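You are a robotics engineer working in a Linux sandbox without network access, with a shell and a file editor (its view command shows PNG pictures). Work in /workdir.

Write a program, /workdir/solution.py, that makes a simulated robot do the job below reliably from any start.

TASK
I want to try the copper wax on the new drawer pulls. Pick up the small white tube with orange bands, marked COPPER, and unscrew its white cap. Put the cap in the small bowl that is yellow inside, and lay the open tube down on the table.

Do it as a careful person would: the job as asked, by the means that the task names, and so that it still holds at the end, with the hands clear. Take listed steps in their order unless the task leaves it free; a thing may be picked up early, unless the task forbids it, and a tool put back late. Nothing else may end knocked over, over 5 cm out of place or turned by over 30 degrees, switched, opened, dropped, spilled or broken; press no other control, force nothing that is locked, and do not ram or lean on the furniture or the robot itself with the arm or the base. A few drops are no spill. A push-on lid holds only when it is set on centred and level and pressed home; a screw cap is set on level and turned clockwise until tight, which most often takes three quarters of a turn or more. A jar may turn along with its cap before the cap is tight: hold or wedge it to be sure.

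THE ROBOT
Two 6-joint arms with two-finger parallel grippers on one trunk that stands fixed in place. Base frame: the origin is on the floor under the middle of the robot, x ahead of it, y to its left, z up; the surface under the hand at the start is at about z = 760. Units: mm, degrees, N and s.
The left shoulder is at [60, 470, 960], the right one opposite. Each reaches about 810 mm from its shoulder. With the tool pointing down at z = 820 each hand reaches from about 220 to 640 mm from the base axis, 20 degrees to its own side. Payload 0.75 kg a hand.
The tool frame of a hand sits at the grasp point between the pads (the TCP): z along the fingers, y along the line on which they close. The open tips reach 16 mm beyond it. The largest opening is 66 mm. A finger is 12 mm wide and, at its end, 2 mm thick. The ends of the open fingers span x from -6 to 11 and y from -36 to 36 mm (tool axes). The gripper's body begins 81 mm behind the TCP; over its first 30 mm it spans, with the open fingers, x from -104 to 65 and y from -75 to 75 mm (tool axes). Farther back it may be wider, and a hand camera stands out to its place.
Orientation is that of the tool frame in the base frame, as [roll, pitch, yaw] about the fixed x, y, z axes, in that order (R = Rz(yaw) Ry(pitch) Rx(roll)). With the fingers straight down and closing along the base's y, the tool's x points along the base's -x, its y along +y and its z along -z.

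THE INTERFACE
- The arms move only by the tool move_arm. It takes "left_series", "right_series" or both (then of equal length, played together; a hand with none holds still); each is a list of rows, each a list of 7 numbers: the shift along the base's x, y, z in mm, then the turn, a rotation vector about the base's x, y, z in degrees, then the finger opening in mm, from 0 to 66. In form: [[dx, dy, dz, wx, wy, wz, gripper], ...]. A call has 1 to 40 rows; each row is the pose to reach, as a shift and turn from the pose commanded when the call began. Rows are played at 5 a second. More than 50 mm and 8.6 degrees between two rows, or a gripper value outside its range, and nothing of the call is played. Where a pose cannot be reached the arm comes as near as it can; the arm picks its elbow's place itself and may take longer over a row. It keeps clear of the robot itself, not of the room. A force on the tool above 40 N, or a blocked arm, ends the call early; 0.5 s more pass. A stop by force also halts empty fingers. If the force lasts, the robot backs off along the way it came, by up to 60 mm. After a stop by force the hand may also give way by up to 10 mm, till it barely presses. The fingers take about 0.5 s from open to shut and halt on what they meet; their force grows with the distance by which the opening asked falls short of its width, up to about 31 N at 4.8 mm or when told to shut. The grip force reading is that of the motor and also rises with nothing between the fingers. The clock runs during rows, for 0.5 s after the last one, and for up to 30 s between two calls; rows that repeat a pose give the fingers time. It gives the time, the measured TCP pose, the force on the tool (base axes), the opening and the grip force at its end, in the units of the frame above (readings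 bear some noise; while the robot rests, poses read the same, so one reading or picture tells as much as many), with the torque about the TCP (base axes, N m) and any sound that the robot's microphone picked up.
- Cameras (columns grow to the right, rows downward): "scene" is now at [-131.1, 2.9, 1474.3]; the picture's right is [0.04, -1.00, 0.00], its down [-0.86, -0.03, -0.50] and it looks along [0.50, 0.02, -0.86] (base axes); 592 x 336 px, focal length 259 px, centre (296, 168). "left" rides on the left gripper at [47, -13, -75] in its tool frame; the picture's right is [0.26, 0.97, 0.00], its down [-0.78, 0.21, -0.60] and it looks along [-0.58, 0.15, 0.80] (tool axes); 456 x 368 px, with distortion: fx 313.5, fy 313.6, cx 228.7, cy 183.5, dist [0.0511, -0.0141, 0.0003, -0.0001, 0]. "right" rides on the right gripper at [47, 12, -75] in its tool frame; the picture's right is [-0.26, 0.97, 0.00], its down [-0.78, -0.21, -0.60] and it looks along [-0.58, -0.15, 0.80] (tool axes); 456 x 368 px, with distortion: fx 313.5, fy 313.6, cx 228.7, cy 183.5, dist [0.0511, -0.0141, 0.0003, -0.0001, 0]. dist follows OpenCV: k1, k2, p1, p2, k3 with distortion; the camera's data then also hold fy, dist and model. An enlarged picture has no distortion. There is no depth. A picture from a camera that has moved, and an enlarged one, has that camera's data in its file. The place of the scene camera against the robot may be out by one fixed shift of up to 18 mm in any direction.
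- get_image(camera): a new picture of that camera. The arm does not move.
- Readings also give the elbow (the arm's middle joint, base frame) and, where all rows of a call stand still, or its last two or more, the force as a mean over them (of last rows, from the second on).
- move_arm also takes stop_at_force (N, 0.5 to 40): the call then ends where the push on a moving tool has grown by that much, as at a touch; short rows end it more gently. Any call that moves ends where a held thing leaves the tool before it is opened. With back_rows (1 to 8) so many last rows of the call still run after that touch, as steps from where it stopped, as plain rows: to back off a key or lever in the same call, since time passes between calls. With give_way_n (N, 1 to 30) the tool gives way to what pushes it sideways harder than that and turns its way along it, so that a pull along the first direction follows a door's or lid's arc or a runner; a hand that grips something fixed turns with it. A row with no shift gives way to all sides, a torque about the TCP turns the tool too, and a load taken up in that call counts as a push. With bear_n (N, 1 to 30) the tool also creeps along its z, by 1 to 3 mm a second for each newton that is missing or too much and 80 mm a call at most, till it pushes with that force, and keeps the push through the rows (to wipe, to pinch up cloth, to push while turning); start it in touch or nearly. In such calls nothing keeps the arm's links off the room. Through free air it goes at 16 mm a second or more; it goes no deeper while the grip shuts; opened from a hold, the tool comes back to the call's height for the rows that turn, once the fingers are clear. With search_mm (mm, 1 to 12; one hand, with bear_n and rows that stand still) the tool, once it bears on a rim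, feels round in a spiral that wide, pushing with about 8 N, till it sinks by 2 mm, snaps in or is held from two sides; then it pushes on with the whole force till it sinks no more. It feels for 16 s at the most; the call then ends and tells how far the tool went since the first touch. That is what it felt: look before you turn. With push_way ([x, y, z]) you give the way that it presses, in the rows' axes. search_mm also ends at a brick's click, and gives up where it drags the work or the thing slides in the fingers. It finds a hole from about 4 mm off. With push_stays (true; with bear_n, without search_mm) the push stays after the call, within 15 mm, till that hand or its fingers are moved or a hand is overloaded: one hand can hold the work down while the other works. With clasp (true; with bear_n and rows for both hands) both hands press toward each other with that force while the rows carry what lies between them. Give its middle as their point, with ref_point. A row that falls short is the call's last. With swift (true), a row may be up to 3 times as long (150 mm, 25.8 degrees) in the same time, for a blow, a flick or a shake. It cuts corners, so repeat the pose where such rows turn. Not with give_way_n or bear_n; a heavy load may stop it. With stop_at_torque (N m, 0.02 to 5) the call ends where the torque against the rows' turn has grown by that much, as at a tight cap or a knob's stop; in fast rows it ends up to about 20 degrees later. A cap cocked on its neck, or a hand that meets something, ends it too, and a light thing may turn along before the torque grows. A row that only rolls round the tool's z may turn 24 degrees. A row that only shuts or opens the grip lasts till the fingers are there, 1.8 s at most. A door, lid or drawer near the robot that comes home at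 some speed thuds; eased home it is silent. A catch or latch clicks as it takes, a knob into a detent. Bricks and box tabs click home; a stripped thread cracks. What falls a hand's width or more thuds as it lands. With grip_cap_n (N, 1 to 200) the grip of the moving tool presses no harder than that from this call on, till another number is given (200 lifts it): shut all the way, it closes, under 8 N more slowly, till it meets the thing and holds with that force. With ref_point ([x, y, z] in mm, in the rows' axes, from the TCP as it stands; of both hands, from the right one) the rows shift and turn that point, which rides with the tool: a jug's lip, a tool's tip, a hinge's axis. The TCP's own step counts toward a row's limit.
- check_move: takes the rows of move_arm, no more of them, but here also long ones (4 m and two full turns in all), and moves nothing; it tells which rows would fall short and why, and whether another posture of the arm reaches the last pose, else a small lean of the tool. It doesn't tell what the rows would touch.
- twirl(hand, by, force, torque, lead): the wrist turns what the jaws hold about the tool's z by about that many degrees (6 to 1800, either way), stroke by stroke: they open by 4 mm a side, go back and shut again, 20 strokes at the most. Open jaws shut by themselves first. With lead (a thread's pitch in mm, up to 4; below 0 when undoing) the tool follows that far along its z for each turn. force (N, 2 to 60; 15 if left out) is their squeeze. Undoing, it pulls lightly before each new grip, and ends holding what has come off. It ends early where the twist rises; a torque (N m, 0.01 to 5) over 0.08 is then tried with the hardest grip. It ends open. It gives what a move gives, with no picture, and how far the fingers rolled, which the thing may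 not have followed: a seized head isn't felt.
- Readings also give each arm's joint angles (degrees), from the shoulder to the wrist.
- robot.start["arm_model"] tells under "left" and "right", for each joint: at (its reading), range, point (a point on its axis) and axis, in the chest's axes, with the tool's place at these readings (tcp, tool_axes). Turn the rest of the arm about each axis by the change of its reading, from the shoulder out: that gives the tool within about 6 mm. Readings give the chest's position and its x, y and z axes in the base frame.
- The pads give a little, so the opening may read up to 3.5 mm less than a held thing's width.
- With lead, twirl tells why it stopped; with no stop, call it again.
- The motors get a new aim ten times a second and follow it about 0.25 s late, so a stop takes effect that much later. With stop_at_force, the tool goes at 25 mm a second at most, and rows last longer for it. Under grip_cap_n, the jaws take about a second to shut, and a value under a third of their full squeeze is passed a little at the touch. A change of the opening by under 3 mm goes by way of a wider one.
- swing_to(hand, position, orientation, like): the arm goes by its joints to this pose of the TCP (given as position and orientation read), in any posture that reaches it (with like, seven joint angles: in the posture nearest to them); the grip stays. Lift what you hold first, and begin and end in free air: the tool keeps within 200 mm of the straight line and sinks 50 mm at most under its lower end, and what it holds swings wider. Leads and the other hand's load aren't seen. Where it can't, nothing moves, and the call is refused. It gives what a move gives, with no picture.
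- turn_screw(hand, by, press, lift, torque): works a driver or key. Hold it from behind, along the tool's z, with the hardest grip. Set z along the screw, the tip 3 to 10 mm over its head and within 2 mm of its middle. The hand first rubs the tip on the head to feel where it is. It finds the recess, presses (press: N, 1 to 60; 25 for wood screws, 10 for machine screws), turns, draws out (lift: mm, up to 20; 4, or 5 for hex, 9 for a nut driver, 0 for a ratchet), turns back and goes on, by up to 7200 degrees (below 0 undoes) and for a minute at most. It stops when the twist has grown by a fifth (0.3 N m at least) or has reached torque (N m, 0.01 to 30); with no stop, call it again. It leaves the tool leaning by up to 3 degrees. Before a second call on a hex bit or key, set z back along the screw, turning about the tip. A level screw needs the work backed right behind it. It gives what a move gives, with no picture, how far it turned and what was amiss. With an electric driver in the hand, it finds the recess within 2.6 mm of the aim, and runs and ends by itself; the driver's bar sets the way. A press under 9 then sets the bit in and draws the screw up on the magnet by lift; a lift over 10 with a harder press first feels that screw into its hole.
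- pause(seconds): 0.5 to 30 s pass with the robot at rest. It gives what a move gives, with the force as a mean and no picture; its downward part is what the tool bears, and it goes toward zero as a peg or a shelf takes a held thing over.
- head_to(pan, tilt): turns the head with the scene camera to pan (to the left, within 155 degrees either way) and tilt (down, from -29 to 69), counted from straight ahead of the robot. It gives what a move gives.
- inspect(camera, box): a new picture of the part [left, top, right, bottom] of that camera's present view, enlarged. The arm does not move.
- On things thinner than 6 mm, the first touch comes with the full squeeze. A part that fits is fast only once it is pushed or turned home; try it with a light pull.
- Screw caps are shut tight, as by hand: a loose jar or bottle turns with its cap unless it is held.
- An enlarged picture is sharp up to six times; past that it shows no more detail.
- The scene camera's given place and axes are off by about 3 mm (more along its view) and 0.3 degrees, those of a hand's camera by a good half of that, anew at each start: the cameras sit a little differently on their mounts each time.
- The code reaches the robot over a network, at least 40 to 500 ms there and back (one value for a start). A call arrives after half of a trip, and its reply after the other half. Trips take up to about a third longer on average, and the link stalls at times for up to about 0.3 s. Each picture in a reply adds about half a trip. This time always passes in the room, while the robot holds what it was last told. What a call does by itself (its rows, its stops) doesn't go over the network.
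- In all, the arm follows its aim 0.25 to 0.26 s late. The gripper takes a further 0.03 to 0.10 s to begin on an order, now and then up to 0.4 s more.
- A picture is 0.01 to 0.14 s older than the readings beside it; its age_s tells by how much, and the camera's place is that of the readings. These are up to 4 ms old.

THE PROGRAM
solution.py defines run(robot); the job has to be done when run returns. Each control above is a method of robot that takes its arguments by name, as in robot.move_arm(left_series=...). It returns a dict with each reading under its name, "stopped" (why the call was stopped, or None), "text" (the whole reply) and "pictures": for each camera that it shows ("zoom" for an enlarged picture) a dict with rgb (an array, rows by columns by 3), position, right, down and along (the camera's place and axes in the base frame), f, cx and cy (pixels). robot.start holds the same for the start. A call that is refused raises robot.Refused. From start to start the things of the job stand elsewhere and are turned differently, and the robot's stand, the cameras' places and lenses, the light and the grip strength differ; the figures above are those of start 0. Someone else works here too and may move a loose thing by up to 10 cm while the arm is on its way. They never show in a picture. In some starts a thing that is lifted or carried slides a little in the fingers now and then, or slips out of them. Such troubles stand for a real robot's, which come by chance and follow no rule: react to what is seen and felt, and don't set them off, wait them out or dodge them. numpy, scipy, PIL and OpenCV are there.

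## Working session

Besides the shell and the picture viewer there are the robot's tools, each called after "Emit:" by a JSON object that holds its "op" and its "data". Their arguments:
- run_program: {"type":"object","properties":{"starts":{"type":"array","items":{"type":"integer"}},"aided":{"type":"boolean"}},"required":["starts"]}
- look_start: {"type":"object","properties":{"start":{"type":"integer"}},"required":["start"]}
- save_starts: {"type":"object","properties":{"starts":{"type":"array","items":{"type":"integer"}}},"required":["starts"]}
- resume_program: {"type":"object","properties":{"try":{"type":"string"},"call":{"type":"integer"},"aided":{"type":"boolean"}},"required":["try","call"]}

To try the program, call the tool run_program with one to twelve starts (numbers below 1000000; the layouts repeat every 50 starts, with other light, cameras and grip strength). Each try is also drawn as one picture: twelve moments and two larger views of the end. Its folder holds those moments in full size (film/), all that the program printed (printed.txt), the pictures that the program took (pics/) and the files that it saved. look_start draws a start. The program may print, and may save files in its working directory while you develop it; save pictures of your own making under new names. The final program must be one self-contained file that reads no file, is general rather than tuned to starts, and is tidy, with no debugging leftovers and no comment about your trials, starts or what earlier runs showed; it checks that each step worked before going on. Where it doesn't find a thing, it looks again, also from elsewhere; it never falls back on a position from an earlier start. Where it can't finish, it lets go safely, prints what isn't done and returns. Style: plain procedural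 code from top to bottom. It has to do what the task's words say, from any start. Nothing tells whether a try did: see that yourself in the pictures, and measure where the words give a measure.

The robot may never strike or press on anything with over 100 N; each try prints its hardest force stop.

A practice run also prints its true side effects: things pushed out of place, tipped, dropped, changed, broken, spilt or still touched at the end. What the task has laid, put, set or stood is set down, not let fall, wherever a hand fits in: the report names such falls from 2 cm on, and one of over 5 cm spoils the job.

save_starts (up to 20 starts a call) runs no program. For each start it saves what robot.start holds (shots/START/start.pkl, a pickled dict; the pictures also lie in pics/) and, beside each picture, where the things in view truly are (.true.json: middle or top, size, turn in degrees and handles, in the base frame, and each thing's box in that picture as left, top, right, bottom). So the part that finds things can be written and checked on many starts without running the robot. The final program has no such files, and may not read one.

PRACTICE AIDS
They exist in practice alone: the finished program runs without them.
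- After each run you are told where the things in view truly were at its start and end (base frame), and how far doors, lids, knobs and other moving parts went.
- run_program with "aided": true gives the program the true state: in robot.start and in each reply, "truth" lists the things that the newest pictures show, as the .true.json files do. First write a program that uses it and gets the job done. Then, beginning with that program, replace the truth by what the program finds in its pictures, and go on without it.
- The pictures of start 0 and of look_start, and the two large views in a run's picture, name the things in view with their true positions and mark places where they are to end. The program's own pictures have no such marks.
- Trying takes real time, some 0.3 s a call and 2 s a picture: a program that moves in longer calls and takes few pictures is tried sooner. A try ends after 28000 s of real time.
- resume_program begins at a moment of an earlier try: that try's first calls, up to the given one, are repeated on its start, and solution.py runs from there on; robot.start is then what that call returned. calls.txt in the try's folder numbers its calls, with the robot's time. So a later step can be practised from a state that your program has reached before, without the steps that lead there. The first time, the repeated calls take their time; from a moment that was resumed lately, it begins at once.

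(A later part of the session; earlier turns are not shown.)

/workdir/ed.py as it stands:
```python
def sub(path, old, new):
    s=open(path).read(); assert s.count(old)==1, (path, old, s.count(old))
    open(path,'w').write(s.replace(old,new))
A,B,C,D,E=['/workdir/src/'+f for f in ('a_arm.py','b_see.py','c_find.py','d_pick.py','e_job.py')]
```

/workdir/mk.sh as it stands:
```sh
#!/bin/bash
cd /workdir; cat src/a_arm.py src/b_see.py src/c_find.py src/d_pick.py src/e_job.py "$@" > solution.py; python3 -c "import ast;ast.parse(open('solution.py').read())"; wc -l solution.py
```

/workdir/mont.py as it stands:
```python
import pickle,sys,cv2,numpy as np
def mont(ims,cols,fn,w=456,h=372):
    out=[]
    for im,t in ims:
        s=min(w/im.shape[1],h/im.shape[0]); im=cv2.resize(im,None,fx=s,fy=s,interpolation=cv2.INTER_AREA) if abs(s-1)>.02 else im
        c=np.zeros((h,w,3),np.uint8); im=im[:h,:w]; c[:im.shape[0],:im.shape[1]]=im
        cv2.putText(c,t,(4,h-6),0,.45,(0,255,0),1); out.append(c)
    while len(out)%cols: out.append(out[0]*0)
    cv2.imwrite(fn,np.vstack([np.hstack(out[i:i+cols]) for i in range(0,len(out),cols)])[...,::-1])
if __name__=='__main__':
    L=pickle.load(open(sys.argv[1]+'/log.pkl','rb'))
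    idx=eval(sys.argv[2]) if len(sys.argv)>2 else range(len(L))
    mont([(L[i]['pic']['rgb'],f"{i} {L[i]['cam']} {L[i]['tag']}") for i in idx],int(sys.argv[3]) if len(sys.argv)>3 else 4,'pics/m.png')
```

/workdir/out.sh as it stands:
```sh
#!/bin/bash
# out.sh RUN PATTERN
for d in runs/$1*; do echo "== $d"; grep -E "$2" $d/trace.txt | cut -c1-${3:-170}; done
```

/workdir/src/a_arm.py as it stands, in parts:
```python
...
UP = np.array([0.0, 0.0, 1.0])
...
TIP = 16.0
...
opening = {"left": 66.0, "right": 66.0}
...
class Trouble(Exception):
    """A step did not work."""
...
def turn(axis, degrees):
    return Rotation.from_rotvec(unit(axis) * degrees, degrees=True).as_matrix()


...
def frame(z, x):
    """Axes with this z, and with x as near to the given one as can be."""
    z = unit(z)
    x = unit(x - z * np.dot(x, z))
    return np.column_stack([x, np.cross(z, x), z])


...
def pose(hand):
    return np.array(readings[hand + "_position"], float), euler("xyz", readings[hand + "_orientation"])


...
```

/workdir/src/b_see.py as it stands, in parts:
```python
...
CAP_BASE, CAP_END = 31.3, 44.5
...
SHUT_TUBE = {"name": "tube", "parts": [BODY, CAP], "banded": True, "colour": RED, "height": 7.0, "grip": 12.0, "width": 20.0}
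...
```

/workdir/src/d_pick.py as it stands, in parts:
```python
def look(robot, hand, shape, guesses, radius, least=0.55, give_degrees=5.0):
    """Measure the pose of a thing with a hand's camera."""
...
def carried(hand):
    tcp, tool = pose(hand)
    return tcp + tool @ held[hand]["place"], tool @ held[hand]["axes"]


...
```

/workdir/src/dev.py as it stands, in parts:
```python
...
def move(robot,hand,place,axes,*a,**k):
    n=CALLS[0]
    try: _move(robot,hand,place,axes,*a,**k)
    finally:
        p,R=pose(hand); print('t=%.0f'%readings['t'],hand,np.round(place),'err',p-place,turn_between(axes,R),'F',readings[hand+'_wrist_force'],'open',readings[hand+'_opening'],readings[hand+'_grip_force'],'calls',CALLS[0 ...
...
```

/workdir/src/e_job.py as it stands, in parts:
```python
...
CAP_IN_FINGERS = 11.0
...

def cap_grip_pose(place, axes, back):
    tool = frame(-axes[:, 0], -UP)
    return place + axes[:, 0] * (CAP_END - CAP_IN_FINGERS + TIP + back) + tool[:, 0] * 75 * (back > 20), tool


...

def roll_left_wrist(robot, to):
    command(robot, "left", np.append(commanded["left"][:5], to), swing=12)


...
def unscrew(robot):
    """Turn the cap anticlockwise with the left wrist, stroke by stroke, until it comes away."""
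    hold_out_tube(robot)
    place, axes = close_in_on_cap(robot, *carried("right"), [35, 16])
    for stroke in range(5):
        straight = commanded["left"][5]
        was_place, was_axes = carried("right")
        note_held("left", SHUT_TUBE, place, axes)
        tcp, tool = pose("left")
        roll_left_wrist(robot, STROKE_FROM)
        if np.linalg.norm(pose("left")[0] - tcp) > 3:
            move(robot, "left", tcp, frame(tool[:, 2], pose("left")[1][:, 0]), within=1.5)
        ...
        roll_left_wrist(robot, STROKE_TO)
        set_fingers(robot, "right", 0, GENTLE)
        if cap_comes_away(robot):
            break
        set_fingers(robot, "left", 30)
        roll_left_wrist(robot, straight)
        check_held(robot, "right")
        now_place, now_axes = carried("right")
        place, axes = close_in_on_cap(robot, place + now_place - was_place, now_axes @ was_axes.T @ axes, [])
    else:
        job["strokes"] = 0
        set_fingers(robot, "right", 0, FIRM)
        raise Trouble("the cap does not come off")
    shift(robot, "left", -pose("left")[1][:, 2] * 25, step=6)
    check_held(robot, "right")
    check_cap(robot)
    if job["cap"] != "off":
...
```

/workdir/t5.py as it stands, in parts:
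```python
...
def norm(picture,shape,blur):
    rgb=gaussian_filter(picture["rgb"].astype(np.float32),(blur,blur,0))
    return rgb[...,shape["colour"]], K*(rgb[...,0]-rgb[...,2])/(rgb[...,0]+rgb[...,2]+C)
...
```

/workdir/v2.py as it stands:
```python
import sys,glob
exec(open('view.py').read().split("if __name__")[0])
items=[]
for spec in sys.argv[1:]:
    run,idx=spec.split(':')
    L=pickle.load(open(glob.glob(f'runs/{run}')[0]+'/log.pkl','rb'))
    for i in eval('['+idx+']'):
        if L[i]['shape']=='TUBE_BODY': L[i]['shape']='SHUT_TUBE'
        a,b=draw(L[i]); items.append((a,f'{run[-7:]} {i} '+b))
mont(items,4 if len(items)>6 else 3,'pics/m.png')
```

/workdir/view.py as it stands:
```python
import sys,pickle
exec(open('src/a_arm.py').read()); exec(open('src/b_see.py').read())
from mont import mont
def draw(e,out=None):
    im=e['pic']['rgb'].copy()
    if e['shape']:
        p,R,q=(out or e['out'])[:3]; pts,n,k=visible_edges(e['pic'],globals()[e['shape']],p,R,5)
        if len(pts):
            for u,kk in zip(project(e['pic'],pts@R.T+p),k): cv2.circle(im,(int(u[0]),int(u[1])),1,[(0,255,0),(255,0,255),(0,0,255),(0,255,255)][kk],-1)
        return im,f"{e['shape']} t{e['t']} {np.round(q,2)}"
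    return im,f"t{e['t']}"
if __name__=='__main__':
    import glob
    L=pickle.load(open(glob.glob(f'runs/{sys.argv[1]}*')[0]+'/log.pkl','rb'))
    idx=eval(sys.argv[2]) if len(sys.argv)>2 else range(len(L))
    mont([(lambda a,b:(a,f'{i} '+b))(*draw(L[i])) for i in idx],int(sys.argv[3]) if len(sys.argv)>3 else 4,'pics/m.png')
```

```bash
cd /workdir; grep -vE "free_spot|plan_grip" runs/028_start13/trace.txt | awk '/t=.* right \[42.\. -5.\. 870/{f=1} f' | cut -c1-150 | head -12; grep -B3 "does not see the tube" runs/028_start13/trace.txt | grep " see " | grep -v Trouble| cut -c1-130; ./out.sh 028 "pulled|inbowl" | tr '\n' ' ' | cut -c1-1500
```

```text
t=116 right [421. -59. 870.] err [ 0.7 -0.8 -1.3] [-0.6 -0.4 -0.3] F [14.6, 7.3, -2.6] open 18.3 32.7 calls 2
  see 17 SHUT_TUBE [422.1 -60.3 857.2] ax [-34.  48.  81.] d [-0.6  1.  -0. ] q [65. 98. 98.] 0.9s
    check_held True right [-10.5   0.2   4.9] [99.   2.3 14.1] [ -4.3 -89.4  44.6]
t=124 left [359.  30. 882.] err [ 0.2  1.6 -0.8] [ 0.1 -0.1  0. ] F [4.1, -4.9, -0.3] open 66.1 0.0 calls 2
  see 18 SHUT_TUBE [444.7 -35.5 854.7] ax [-22.  49.  85.] d [22.7 24.9 -2.4] q [ 54. 100.  99.] 2.0s
t=134 left [431.  -4. 910.] err [0.1 0.4 0. ] [ 0.   0.2 -0.1] F [3.6, -4.5, 0.5] open 35.7 0.1 calls 5
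  see 19 SHUT_TUBE [457.6 -35.1 851.9] ax [-22.  48.  85.] d [12.9  0.3 -2.9] q [ 0. 22.  0.] 0.3s
Trouble: the left hand does not see the tube where it should be
   STOCK t 133.8 on the tube {'left': None, 'right': 'tube'}
    set_fingers ('left', 36, None, 35.7, 0.0)
t=142 left [423.  14. 940.] err [ 0.5 -1.9  0.9] [ 0.1 -0.  -0.1] F [12.4, -16.0, -1.4] open 35.7 0.0 calls 1
t=147 left [ 300.  400. 1000.] err [ 2.6 -1.   0.8] [-0.4 -0.4 -0. ] F [12.3, -4.4, 2.1] open 35.7 0.1 calls 1
  see 18 SHUT_TUBE [444.7 -35.5 854.7] ax [-22.  49.  85.] d [22.7 24.9 -2.4] q [ 54. 100.  99.] 2.0s
  see 19 SHUT_TUBE [457.6 -35.1 851.9] ax [-22.  48.  85.] d [12.9  0.3 -2.9] q [ 0. 22.  0.] 0.3s
  see 26 SHUT_TUBE [444.8 -35.4 857.4] ax [-23.  47.  85.] d [23.  25.7 -1.6] q [ 56. 100. 100.] 1.6s
  see 27 SHUT_TUBE [447.7 -25.  858.7] ax [-23.  47.  85.] d [ 2.9 10.3  1.3] q [ 0. 14.  0.] 0.2s
  see 34 SHUT_TUBE [444.  -37.9 858.6] ax [-20.  48.  85.] d [21.7 24.6 -2. ] q [ 52. 100.  98.] 1.4s
  see 35 SHUT_TUBE [454.8 -26.7 870.1] ax [-20.  48.  85.] d [10.8 11.2 11.5] q [ 3. 18.  0.] 0.3s
  see 42 SHUT_TUBE [437.1 -42.9 858.6] ax [-16.  50.  85.] d [18.5 20.7  0.1] q [49. 98. 61.] 2.2s
  see 43 SHUT_TUBE [427.8 -65.6 845.3] ax [-15.  50.  85.] d [ -9.3 -22.6 -13.3] q [31.  2.  6.] 0.2s
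  see 50 SHUT_TUBE [444.8 -39.6 858.7] ax [-18.  48.  86.] d [21.1 23.9 -1.2] q [ 52. 100.  95.] 1.8s
  see 51 SHUT_TUBE [457.6 -34.2 862.2] ax [-18.  48.  86.] d [12.8  5.4  3.5] q [ 0. 19.  0.] 0.3s
  see 58 SHUT_TUBE [443.8 -38.8 859.2] ax [-19.  48.  86.] d [21.3 23.3 -0.8] q [ 56. 100.  98.] 2.1s
  see 59 SHUT_TUBE [454.8 -37.8 855.4] ax [-19.  48.  86.] d [11.   0.9 -3.8] q [ 0. 15.  0.] 0.4s
  see 66 SHUT_TUBE [444.  -36.9 858.9] ax [-20.  48.  85.] d [21.7 24.9 -0.8] q [ 54. 100.  96.] 2.0s
  see 67 SHUT_TUBE [452.4 -33.7 856.8] ax [-20.  48.  85.] d [ 8.4  3.2 -2.1] q [ 0. 14.  0.] 0.4s
== runs/028_start13     pulled -0.23328288784990758     pulled 6.83611163745837     pulled 17.657344696593086 == runs/028_start26     pulled -0.128487617050215     pulled 8.933128393533313     pulled 18.12767342144347   inbowl 32 False   inbowl 45 True == runs/028_start28     pulled -0.23686751865599517     pulled 8.897320859598155     pulled 17.381932800571636   inbowl 41 False   inbowl 52 True == runs/028_start31     pulled -0.25629615892093194     pulled 7.023454706326336     pulled 15.920152438223143   inbowl 40 False   inbowl 53 True 
```

```bash
cd /workdir; python3 v2.py 028_start13:18,19,20 028_start28:18 028_start26:10,11; for s in 26 28 31; do grep -A5 -E "^t=[0-9]+ left \[3[3-7].\. +[0-9]+\. +8[6-9].\.\]" runs/028_start$s/trace.txt | head -6 | cut -c1-130; done
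```

```text
t=50 left [358.  29. 878.] err [0.4 0.8 1. ] [ 0.2 -0.1  0.1] F [1.8, -2.5, 0.3] open 66.1 0.1 calls 2
  see 10 SHUT_TUBE [406.6 -67.2 842.1] ax [-40.  41.  82.] d [-13.4  -5.4 -11. ] q [ 66.  94. 100.] 2.2s
t=55 left [380. -40. 896.] err [-0.2  0.5  0.6] [-0.1 -0.1  0.1] F [2.2, -3.4, -0.4] open 36.2 0.1 calls 2
  see 11 SHUT_TUBE [415.3 -63.6 846.8] ax [-41.  41.  82.] d [8.6 3.5 4.7] q [ 69. 100.  98.] 0.4s
t=58 left [395. -43. 887.] err [-0.7  0.4  0.6] [-0.   0.2 -0.2] F [-3.7, 7.0, -2.1] open 36.2 0.1 calls 2
  see 12 SHUT_TUBE [414.9 -63.2 846.6] ax [-41.  41.  82.] d [-0.4  0.4 -0.2] q [75. 96. 98.] 0.2s
t=99 left [358.  31. 882.] err [-3.8  0.1  0.7] [ 0.3  0.  -0.1] F [-1.0, 2.0, -1.1] open 65.9 0.0 calls 2
  see 18 SHUT_TUBE [420.3 -44.1 836.7] ax [-40.  39.  83.] d [ -0.9  14.8 -20.8] q [71. 98. 92.] 2.0s
t=108 left [394. -18. 891.] err [ 0.   0.2 -0.4] [-0.1  0.  -0. ] F [-1.9, 2.8, -1.2] open 35.9 0.0 calls 5
  see 19 SHUT_TUBE [420.  -44.2 839.8] ax [-40.  39.  83.] d [-0.4 -0.1  3.1] q [ 68. 100.  89.] 0.2s
t=113 left [400. -25. 881.] err [ 0.4  1.1 -0.9] [0.2 0.2 0.3] F [-5.6, 8.0, -3.2] open 35.9 0.1 calls 4
  see 20 SHUT_TUBE [420.2 -44.6 840.4] ax [-40.  39.  83.] d [ 0.2 -0.5  0.6] q [69. 92. 93.] 0.3s
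t=92 left [360.  32. 884.] err [0.6 0.7 0.9] [ 0.2 -0.2  0. ] F [3.4, -5.4, 1.1] open 66.2 0.1 calls 2
  see 18 SHUT_TUBE [413.  -64.3 856. ] ax [-37.  48.  79.] d [-9.  -5.8 -3. ] q [ 76. 100. 100.] 1.6s
t=97 left [389. -33. 908.] err [0.3 1.3 0.4] [-0.1 -0.1 -0.2] F [3.3, -1.5, -1.8] open 36.1 0.0 calls 2
  see 19 SHUT_TUBE [416.4 -63.6 854.2] ax [-37.  49.  79.] d [ 3.4  0.7 -1.8] q [76. 96. 93.] 0.3s
t=100 left [398. -39. 893.] err [-0.7  0.5  0.9] [ 0.   0.1 -0.2] F [-1.7, 3.2, -1.8] open 36.1 0.0 calls 2
  see 20 SHUT_TUBE [416.8 -63.  853.8] ax [-37.  49.  79.] d [ 0.4  0.6 -0.4] q [75. 93. 91.] 0.3s
```

View /workdir/pics/m.png

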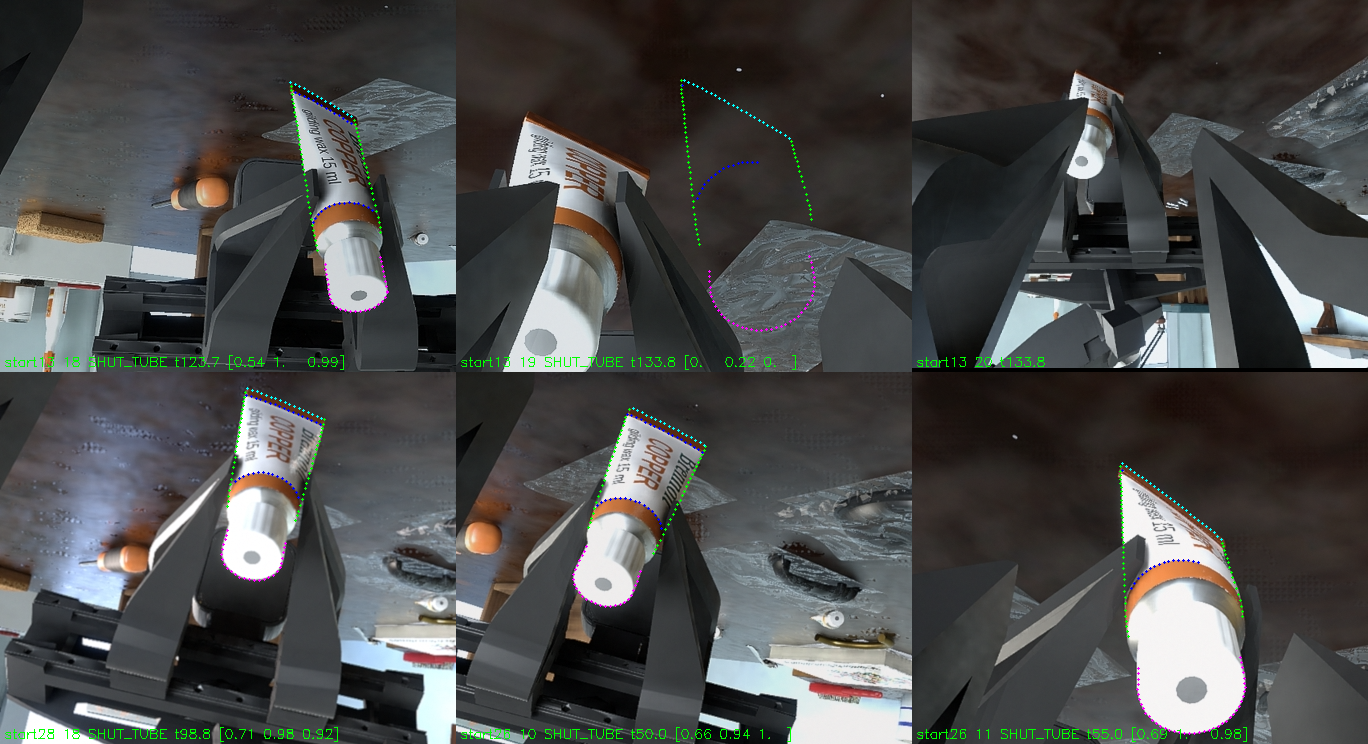

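```bash
cd /workdir; python3 - <<'EOF'
from ed import *
s=open(E).read()
i=s.index('def cap_grip_pose'); j=s.index('def roll_left_wrist')
s=s[:i]+'''def cap_grip_pose(place, axes, back, aside):
    tool = frame(-axes[:, 0], -UP)
    return place + axes[:, 0] * (CAP_END - CAP_IN_FINGERS + TIP + back) + tool[:, 0] * aside, tool


def measure_from_the_side(robot, place, axes):
    """The two arms disagree about where the tube is: let the left hand measure it from where it sees its whole length."""
    opening["left"] = 66
    for aside, radius, angles in ((75, 40, (0, -5, 5, -10, 10)), (45, 25, (0, -4, 4)), (20, 20, (0, -4, 4))):
        move(robot, "left", *cap_grip_pose(place, axes, 35, aside), within=4)
        cap = place + axes[:, 0] * CAP_BASE
        turns = [turn(axes[:, 1], a) @ turn(axes[:, 2], b) for a in angles for b in angles]
        place, axes = look(robot, "left", SHUT_TUBE, [(cap + t @ (place - cap), t @ axes) for t in turns], radius, least=0.5)
    return place, axes


def close_in_on_cap(robot, place, axes, first):
    """Bring the open left fingers round the cap, in line with the tube; returns the tube's pose as that hand sees it."""
    opening["left"] = 36
    for back in (first, 0, 0, 0, 0):
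        move(robot, "left", *cap_grip_pose(place, axes, back, 0), within=1.5)
        place, axes = look(robot, "left", SHUT_TUBE, [(place, axes)], 15, least=0.5, give_degrees=0.5)
        if np.linalg.norm(cap_grip_pose(place, axes, 0, 0)[0] - pose("left")[0]) < 2:
            return place, axes
    raise Trouble("the left hand does not settle on the cap")


'''+s[j:]
open(E,'w').write(s)
sub(E,'close_in_on_cap(robot, *carried("right"), [35, 16])','close_in_on_cap(robot, *measure_from_the_side(robot, *carried("right")), 16)')
sub(E,'now_axes @ was_axes.T @ axes, [])','now_axes @ was_axes.T @ axes, 0)')
EOF
./mk.sh src/dev.py
```

```text
1132 solution.py
```

Emit:
{"op": "run_program", "data": {"starts": [13,18,32,33,34,35,36,37,38,39,1,3]}}

```text
start 13: the program ran to its end; ended at 280 s after 147 calls; force stops 0; side effects: none; picture: runs/029_start13/film.png
truly, at the start (base frame, mm): copper wax tube middle [462.0, 27.0, 767.0], turned -135.0 degrees; small bowl middle [522.0, 168.0, 783.0], turned -82.0 degrees; tube cap middle [435.0, 53.0, 772.0], turned -135.0 degrees; empty sleeve middle [610.0, -228.0, 761.0]; pull sleeve middle [670.0, -43.0, 770.0]; wrapped cup pull middle [672.0, -54.0, 772.0], turned 100.0 degrees
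truly, at the end (base frame, mm): copper wax tube middle [419.0, -59.0, 767.0], turned -151.0 degrees; small bowl middle [524.0, 167.0, 783.0], turned -82.0 degrees; tube cap middle [520.0, 168.0, 774.0], turned -45.0 degrees; empty sleeve middle [610.0, -228.0, 761.0]; cross screwdriver middle [650.0, -550.0, 775.0], turned -80.0 degrees
Done: the cap is in the bowl and the open tube lies on the table. x1

start 18: the program ran to its end; ended at 321 s after 172 calls; force stops 0; side effects: none; picture: runs/029_start18/film.png
truly, at the start (base frame, mm): copper wax tube middle [462.0, -23.0, 767.0], turned -135.0 degrees; small bowl middle [454.0, 208.0, 783.0], turned -106.0 degrees; tube cap middle [435.0, 3.0, 772.0], turned -135.0 degrees; empty sleeve middle [610.0, -278.0, 761.0]; pull sleeve middle [670.0, -93.0, 770.0]; wrapped cup pull middle [672.0, -104.0, 772.0], turned 100.0 degrees; pull sleeve middle [677.0, 82.0, 770.0]; wrapped cup pull middle [680.0, 93.0, 772.0], turned -110.0 degrees; cup pull middle [670.0, 218.0, 771.0], turned 10.0 degrees
truly, at the end (base frame, mm): copper wax tube middle [420.0, -60.0, 767.0], turned -143.0 degrees; small bowl middle [454.0, 208.0, 783.0], turned -106.0 degrees; tube cap middle [458.0, 210.0, 774.0], turned -10.0 degrees; empty sleeve middle [610.0, -278.0, 761.0]
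Trouble: the right hand was stopped: stopped in row 10 (right hand): the held thing left the tool x1
Done: the cap is in the bowl and the open tube lies on the table. x1

start 32: the program ran to its end; ended at 223 s after 137 calls; force stops 0; side effects: none; picture: runs/029_start32/film.png
truly, at the start (base frame, mm): copper wax tube middle [512.0, 27.0, 767.0], turned -135.0 degrees; small bowl middle [391.0, 237.0, 783.0], turned -2.0 degrees; empty sleeve middle [660.0, -228.0, 761.0]; cup pull middle [719.0, 268.0, 771.0], turned 10.0 degrees; wrapped cup pull middle [730.0, 143.0, 772.0], turned -110.0 degrees; pull sleeve middle [727.0, 132.0, 770.0]
truly, at the end (base frame, mm): copper wax tube middle [423.0, -54.0, 767.0], turned -149.0 degrees; small bowl middle [391.0, 237.0, 783.0], turned -2.0 degrees; tube cap middle [398.0, 233.0, 774.0], turned -73.0 degrees
Done: the cap is in the bowl and the open tube lies on the table. x1

start 33: the program ran to its end; ended at 241 s after 139 calls; force stops 0; side effects: none; picture: runs/029_start33/film.png
truly, at the start (base frame, mm): copper wax tube middle [462.0, -23.0, 767.0], turned -135.0 degrees; small bowl middle [418.0, 196.0, 783.0], turned -101.0 degrees; tube cap middle [435.0, 3.0, 772.0], turned -135.0 degrees; empty sleeve middle [610.0, -278.0, 761.0]; pull sleeve middle [670.0, -93.0, 770.0]; wrapped cup pull middle [672.0, -104.0, 772.0], turned 100.0 degrees; pull sleeve middle [677.0, 82.0, 770.0]; wrapped cup pull middle [680.0, 93.0, 772.0], turned -110.0 degrees; cup pull middle [669.0, 218.0, 771.0], turned 10.0 degrees; pull sleeve middle [783.0, -250.0, 770.0]
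truly, at the end (base frame, mm): copper wax tube middle [416.0, -61.0, 767.0], turned -139.0 degrees; small bowl middle [418.0, 196.0, 783.0], turned -101.0 degrees; tube cap middle [429.0, 195.0, 774.0], turned 3.0 degrees; empty sleeve middle [610.0, -278.0, 761.0]
Done: the cap is in the bowl and the open tube lies on the table. x1

start 34: the program ran to its end; ended at 327 s after 188 calls; force stops 0; side effects: none; picture: runs/029_start34/film.png
truly, at the start (base frame, mm): copper wax tube middle [512.0, -23.0, 767.0], turned -135.0 degrees; small bowl middle [436.0, 200.0, 783.0], turned 103.0 degrees; tube cap middle [485.0, 3.0, 772.0], turned -135.0 degrees; empty sleeve middle [660.0, -278.0, 761.0]; pull sleeve middle [720.0, -93.0, 770.0]; wrapped cup pull middle [722.0, -104.0, 772.0], turned 100.0 degrees; pull sleeve middle [727.0, 82.0, 770.0]; wrapped cup pull middle [730.0, 93.0, 772.0], turned -110.0 degrees
truly, at the end (base frame, mm): copper wax tube middle [424.0, -64.0, 767.0], turned -145.0 degrees; small bowl middle [436.0, 200.0, 783.0], turned 103.0 degrees; tube cap middle [438.0, 195.0, 774.0], turned -42.0 degrees; empty sleeve middle [660.0, -278.0, 761.0]
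Trouble: the right hand was stopped: stopped in row 9 (right hand): the held thing left the tool x1
Done: the cap is in the bowl and the open tube lies on the table. x1

start 35: the program ran to its end; ended at 284 s after 149 calls; force stops 0; side effects: none; picture: runs/029_start35/film.png
truly, at the start (base frame, mm): copper wax tube middle [462.0, -23.0, 767.0], turned -135.0 degrees; small bowl middle [432.0, 113.0, 783.0], turned 63.0 degrees; tube cap middle [435.0, 3.0, 772.0], turned -135.0 degrees; empty sleeve middle [610.0, -278.0, 761.0]; wrapped cup pull middle [672.0, -104.0, 772.0], turned 100.0 degrees; pull sleeve middle [670.0, -93.0, 770.0]; pull sleeve middle [677.0, 82.0, 770.0]; wrapped cup pull middle [680.0, 93.0, 772.0], turned -110.0 degrees; cup pull middle [669.0, 218.0, 771.0], turned 10.0 degrees
truly, at the end (base frame, mm): copper wax tube middle [426.0, -59.0, 767.0], turned -146.0 degrees; small bowl middle [432.0, 113.0, 783.0], turned 63.0 degrees; tube cap middle [437.0, 112.0, 774.0], turned -41.0 degrees; empty sleeve middle [610.0, -278.0, 761.0]
Done: the cap is in the bowl and the open tube lies on the table. x1

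start 36: the program ran to its end; ended at 230 s after 118 calls; force stops 0; side effects: none; picture: runs/029_start36/film.png
truly, at the start (base frame, mm): copper wax tube middle [412.0, -73.0, 767.0], turned -135.0 degrees; small bowl middle [401.0, 146.0, 783.0], turned -87.0 degrees; tube cap middle [385.0, -47.0, 772.0], turned -135.0 degrees; empty sleeve middle [560.0, -328.0, 761.0]; wrapped cup pull middle [622.0, -154.0, 772.0], turned 100.0 degrees; pull sleeve middle [620.0, -143.0, 770.0]; cup pull middle [619.0, 168.0, 771.0], turned 10.0 degrees; wrapped cup pull middle [630.0, 43.0, 772.0], turned -110.0 degrees; pull sleeve middle [627.0, 32.0, 770.0]; pull sleeve middle [733.0, -300.0, 770.0]; wrapped cup pull middle [744.0, -296.0, 772.0], turned -165.0 degrees
truly, at the end (base frame, mm): copper wax tube middle [423.0, -61.0, 767.0], turned -152.0 degrees; small bowl middle [401.0, 146.0, 783.0], turned -87.0 degrees; tube cap middle [403.0, 146.0, 774.0], turned -44.0 degrees; empty sleeve middle [560.0, -328.0, 761.0]; cross screwdriver middle [600.0, -650.0, 775.0], turned -80.0 degrees
Done: the cap is in the bowl and the open tube lies on the table. x1

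start 37: the program ran to its end; ended at 224 s after 144 calls; force stops 0; side effects: none; picture: runs/029_start37/film.png
truly, at the start (base frame, mm): copper wax tube middle [462.0, -23.0, 767.0], turned -135.0 degrees; small bowl middle [459.0, 223.0, 783.0], turned 112.0 degrees; tube cap middle [435.0, 3.0, 772.0], turned -135.0 degrees; empty sleeve middle [610.0, -278.0, 761.0]; wrapped cup pull middle [680.0, 93.0, 772.0], turned -110.0 degrees; pull sleeve middle [677.0, 82.0, 770.0]; cup pull middle [670.0, 218.0, 771.0], turned 10.0 degrees; pull sleeve middle [670.0, -93.0, 770.0]; wrapped cup pull middle [672.0, -104.0, 772.0], turned 100.0 degrees
truly, at the end (base frame, mm): copper wax tube middle [423.0, -60.0, 767.0], turned -145.0 degrees; small bowl middle [459.0, 223.0, 783.0], turned 112.0 degrees; tube cap middle [460.0, 224.0, 774.0], turned -29.0 degrees; empty sleeve middle [610.0, -278.0, 761.0]
Done: the cap is in the bowl and the open tube lies on the table. x1

start 38: the program ran to its end; ended at 217 s after 139 calls; force stops 0; side effects: none; picture: runs/029_start38/film.png
truly, at the start (base frame, mm): copper wax tube middle [462.0, 27.0, 767.0], turned -135.0 degrees; small bowl middle [439.0, 345.0, 783.0], turned -63.0 degrees; tube cap middle [435.0, 53.0, 772.0], turned -135.0 degrees; empty sleeve middle [610.0, -228.0, 761.0]; pull sleeve middle [677.0, 132.0, 770.0]; wrapped cup pull middle [680.0, 143.0, 772.0], turned -110.0 degrees; pull sleeve middle [670.0, -43.0, 770.0]; wrapped cup pull middle [672.0, -54.0, 772.0], turned 100.0 degrees; cup pull middle [670.0, 268.0, 771.0], turned 10.0 degrees
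truly, at the end (base frame, mm): copper wax tube middle [423.0, -60.0, 767.0], turned -143.0 degrees; small bowl middle [439.0, 345.0, 783.0], turned -63.0 degrees; tube cap middle [438.0, 346.0, 774.0], turned -8.0 degrees; empty sleeve middle [610.0, -228.0, 761.0]; cross screwdriver middle [650.0, -550.0, 775.0], turned -80.0 degrees
Done: the cap is in the bowl and the open tube lies on the table. x1

start 39: the program ran to its end; ended at 278 s after 145 calls; force stops 0; side effects: none; picture: runs/029_start39/film.png
truly, at the start (base frame, mm): copper wax tube middle [462.0, -23.0, 767.0], turned -135.0 degrees; small bowl middle [413.0, 222.0, 783.0], turned 15.0 degrees; tube cap middle [435.0, 3.0, 772.0], turned -135.0 degrees; cup pull middle [669.0, 218.0, 771.0], turned 10.0 degrees; wrapped cup pull middle [680.0, 93.0, 772.0], turned -110.0 degrees; pull sleeve middle [677.0, 82.0, 770.0]; empty sleeve middle [610.0, -278.0, 761.0]; pull sleeve middle [670.0, -93.0, 770.0]; wrapped cup pull middle [672.0, -104.0, 772.0], turned 100.0 degrees; cup pull middle [736.0, 309.0, 771.0], turned -168.0 degrees
truly, at the end (base frame, mm): copper wax tube middle [421.0, -64.0, 767.0], turned -150.0 degrees; small bowl middle [413.0, 222.0, 783.0], turned 15.0 degrees; tube cap middle [419.0, 225.0, 774.0], turned -26.0 degrees; empty sleeve middle [610.0, -278.0, 761.0]
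Done: the cap is in the bowl and the open tube lies on the table. x1

start 1: the program ran to its end; ended at 446 s after 325 calls; force stops 0; side effects: none; picture: runs/029_start1/film.png
truly, at the start (base frame, mm): copper wax tube middle [512.0, -73.0, 767.0], turned -135.0 degrees; small bowl middle [405.0, 72.0, 783.0], turned -12.0 degrees; empty sleeve middle [660.0, -328.0, 761.0]
truly, at the end (base frame, mm): copper wax tube middle [418.0, -82.0, 767.0], turned -150.0 degrees; small bowl middle [405.0, 72.0, 783.0], turned -12.0 degrees; tube cap middle [403.0, 70.0, 774.0], turned -22.0 degrees; empty sleeve middle [660.0, -328.0, 761.0]
Trouble: the tube is not in the right hand x1
Trouble: the right hand was stopped: stopped in row 10 (right hand): the held thing left the tool x3
Trouble: the tube is not in the right hand x1
Done: the cap is in the bowl and the open tube lies on the table. x1

start 3: the program ran to its end; ended at 185 s after 110 calls; force stops 0; side effects: none; picture: runs/029_start3/film.png
truly, at the start (base frame, mm): copper wax tube middle [412.0, -23.0, 767.0], turned -135.0 degrees; small bowl middle [372.0, 120.0, 783.0], turned 101.0 degrees; tube cap middle [385.0, 3.0, 772.0], turned -135.0 degrees; empty sleeve middle [560.0, -278.0, 761.0]; pull sleeve middle [620.0, -93.0, 770.0]; wrapped cup pull middle [622.0, -104.0, 772.0], turned 100.0 degrees; cup pull middle [620.0, 218.0, 771.0], turned 10.0 degrees; wrapped cup pull middle [630.0, 93.0, 772.0], turned -110.0 degrees; pull sleeve middle [627.0, 82.0, 770.0]; pull sleeve middle [732.0, -250.0, 770.0]; wrapped cup pull middle [743.0, -247.0, 772.0], turned -165.0 degrees
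truly, at the end (base frame, mm): copper wax tube middle [421.0, -56.0, 767.0], turned -153.0 degrees; small bowl middle [372.0, 120.0, 783.0], turned 101.0 degrees; tube cap middle [372.0, 120.0, 774.0], turned -73.0 degrees; empty sleeve middle [560.0, -278.0, 761.0]; cross screwdriver middle [600.0, -600.0, 775.0], turned -80.0 degrees; cup pull middle [620.0, 218.0, 771.0], turned 10.0 degrees
Done: the cap is in the bowl and the open tube lies on the table. x1
```

```bash
cd /workdir; cp -r src src_029; cat > lastviews.py <<'EOF'
import glob,pickle,sys
from mont import mont
items=[]
for d in sorted(glob.glob(f'runs/{sys.argv[1]}_start*')):
    L=pickle.load(open(d+'/log.pkl','rb'))
    e=[e for e in L if e['shape']=='OPEN_TUBE']
    if e: items.append((e[-1]['pic']['rgb'].copy(),d[-7:]))
mont(items,4,'pics/m.png')
EOF
python3 lastviews.py 029; grep -E "Trouble|set_fingers \('(right|left)', 0|check_held|^t=.* 850" runs/029_start1/trace.txt | cut -c1-140 | head -48; ./out.sh 029 "pulled" | tr '\n' ' ' | sed -E 's/([0-9]\.[0-9])[0-9]+/\1/g; s/ +pulled//g; s/== runs.029_/\n/g'
```

```text
    set_fingers ('right', 0, 200.0, 20.1, 26.6)
    check_held True right [-9.9  0.8  7.2] [99.7  2.7 -6.9] [  1.2 -97.6 -21.5]
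t=44 right [503. -73. 850.] err [-0.4 -0.5 -9.1] [-0.5  0.5 -0.2] F [6.0, 6.8, -6.5] open 0.1 21.0 calls 1
Trouble: the tube is not in the right hand
    set_fingers ('right', 0, 200.0, 19.1, 27.8)
    check_held True right [-12.    0.6   9.3] [99.9  0.9 -3.7] [ -0.6 -92.1 -38.9]
t=88 right [500. -87. 850.] err [ 0.3 -0.3 -4.3] [-0.2  0.3 -0.2] F [9.3, 8.2, -7.2] open 19.1 27.2 calls 1
    check_held True right [-11.6   0.5   9.4] [99.9  0.8 -3.6] [ -0.6 -92.3 -38.5]
t=92 right [411. -78. 850.] err [ 0.4 -1.5 -3.5] [-0.   0.3  0. ] F [18.3, 19.3, -3.5] open 19.1 26.8 calls 1
    check_held True right [-11.5   0.4   9.2] [99.9  0.9 -3.6] [ -0.6 -92.2 -38.8]
    set_fingers ('right', 0, 200.0, 19.6, 27.3)
    check_held True right [-10.4   0.9   7.1] [98.4  0.  17.9] [  6.5 -93.3 -35.5]
t=124 right [413. -78. 850.] err [-0.4 -2.  -4.3] [-0.7  0.4  0.2] F [-2.2, -2.4, 1.0] open 0.0 21.3 calls 1
Trouble: the right hand was stopped: stopped in row 10 (right hand): the held thing left the tool; the commanded pose is now the measured on
    set_fingers ('right', 0, 200.0, 19.1, 27.0)
    check_held True right [-11.3   1.    7.7] [98.2 -0.8 19.1] [  6.2 -93.1 -35.8]
t=168 right [418. -78. 850.] err [ 0.5 -0.5 -5.6] [-0.3  0.1 -0. ] F [1.9, 1.0, 4.9] open 0.0 21.1 calls 1
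Trouble: the right hand was stopped: stopped in row 10 (right hand): the held thing left the tool; the commanded pose is now the measured on
    set_fingers ('right', 0, 200.0, 19.2, 27.4)
    check_held True right [-11.8   0.8   9.1] [98.3 -0.6 18.4] [  5.5 -94.4 -32.5]
t=213 right [420. -76. 850.] err [ 0.2  0.4 -1.9] [-0.2  0.3 -0. ] F [-0.9, 0.1, 1.4] open 0.0 20.8 calls 1
Trouble: the right hand was stopped: stopped in row 10 (right hand): the held thing left the tool; the commanded pose is now the measured on
    set_fingers ('right', 0, 200.0, 19.0, 26.9)
    check_held True right [-10.6   0.9   6. ] [98.  -1.8 19.6] [  5.6 -92.9 -36.5]
t=258 right [423. -78. 850.] err [ 0.2  0.7 -2.6] [-0.2  0.4  0.1] F [-3.0, -2.6, -8.1] open 0.0 20.8 calls 1
Trouble: the tube is not in the right hand
    set_fingers ('right', 0, 200.0, 19.9, 26.9)
    check_held True right [-10.6   0.9   8.7] [99.  -0.6 14. ] [  1.6 -98.8 -15.4]
t=303 right [447. -59. 850.] err [ 0.5 -0.9 -2. ] [ 0.   0.3 -0.2] F [3.2, 3.2, -8.8] open 19.9 26.5 calls 1
    check_held True right [-10.9   0.8   8.9] [99.  -0.3 13.8] [  1.7 -98.9 -14.7]
    check_held True right [-10.8   1.    8.3] [99.  -0.4 13.8] [  1.5 -99.1 -13.6]
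    check_held True right [-11.2   0.6  12.6] [99.2  4.3 11.9] [  9.1 -89.5 -43.7]
    set_fingers ('left', 0, 200.0, 14.4, 26.7)
    set_fingers ('right', 0, 200.0, 18.5, 26.8)
    check_held True right [-11.7   0.7   7.4] [99.7  1.5  8. ] [  4.9 -89.4 -44.5]
    set_fingers ('right', 0, 6.0, 19.0, 7.1)
    check_held True right [-10.5   0.8   5.3] [99.6  3.1  8.3] [  6.7 -88.  -47. ]
    check_held True right [-10.3   1.1   4.8] [99.5  3.5  9.3] [  7.5 -87.9 -47.1]
    check_held True right [-10.3   0.9   5.2] [99.6  3.4  8. ] [  6.9 -87.4 -48. ]
    set_fingers ('left', 0, 200.0, 13.6, 27.2)
    set_fingers ('right', 0, 6.0, 19.2, 6.5)
    check_held True right [-9.2  1.3  3.9] [99.7  4.3  6.1] [  6.8 -86.  -50.5]
    check_held True right [-11.5   0.7   6.4] [98.7  2.  16.2] [  9.5 -87.8 -47. ]
    check_held True right [-11.8   0.5   6.6] [98.6  1.8 16.5] [  9.4 -88.1 -46.4]
    check_held True right [-11.6   0.6   6.5] [98.7  1.8 16.2] [  9.3 -87.8 -47. ]
    check_held True left [ 0.  -0.  11.6] [ -0.  -0. 100.] [  0. 100.  -0.]
    check_held True left [ 0.  -0.  11.6] [ -0.  -0. 100.] [  0. 100.  -0.]
t=426 right [415. -76. 850.] err [-0.4 -2.  -3.6] [-0.3  0.5  0. ] F [-5.7, -6.5, -3.4] open 19.2 6.3 calls 1

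start1 -0.3 9.1 17.7 
start13 -0.0 13.2 22.8 
start18 -0.2 7.5 16.6 
start3 -0.0 11.5 20.2 
start32 -0.6 10.7 21.1 
start33 -0.1 6.5 20.5 
start34 0.1 13.0 23.8 
start35 0.9 8.1 17.1 
start36 -0.0 9.2 18.5 
start37 -0.3 10.7 19.7 
start38 -0.4 10.5 20.0 
start39 -0.2 11.2 20.0 
```

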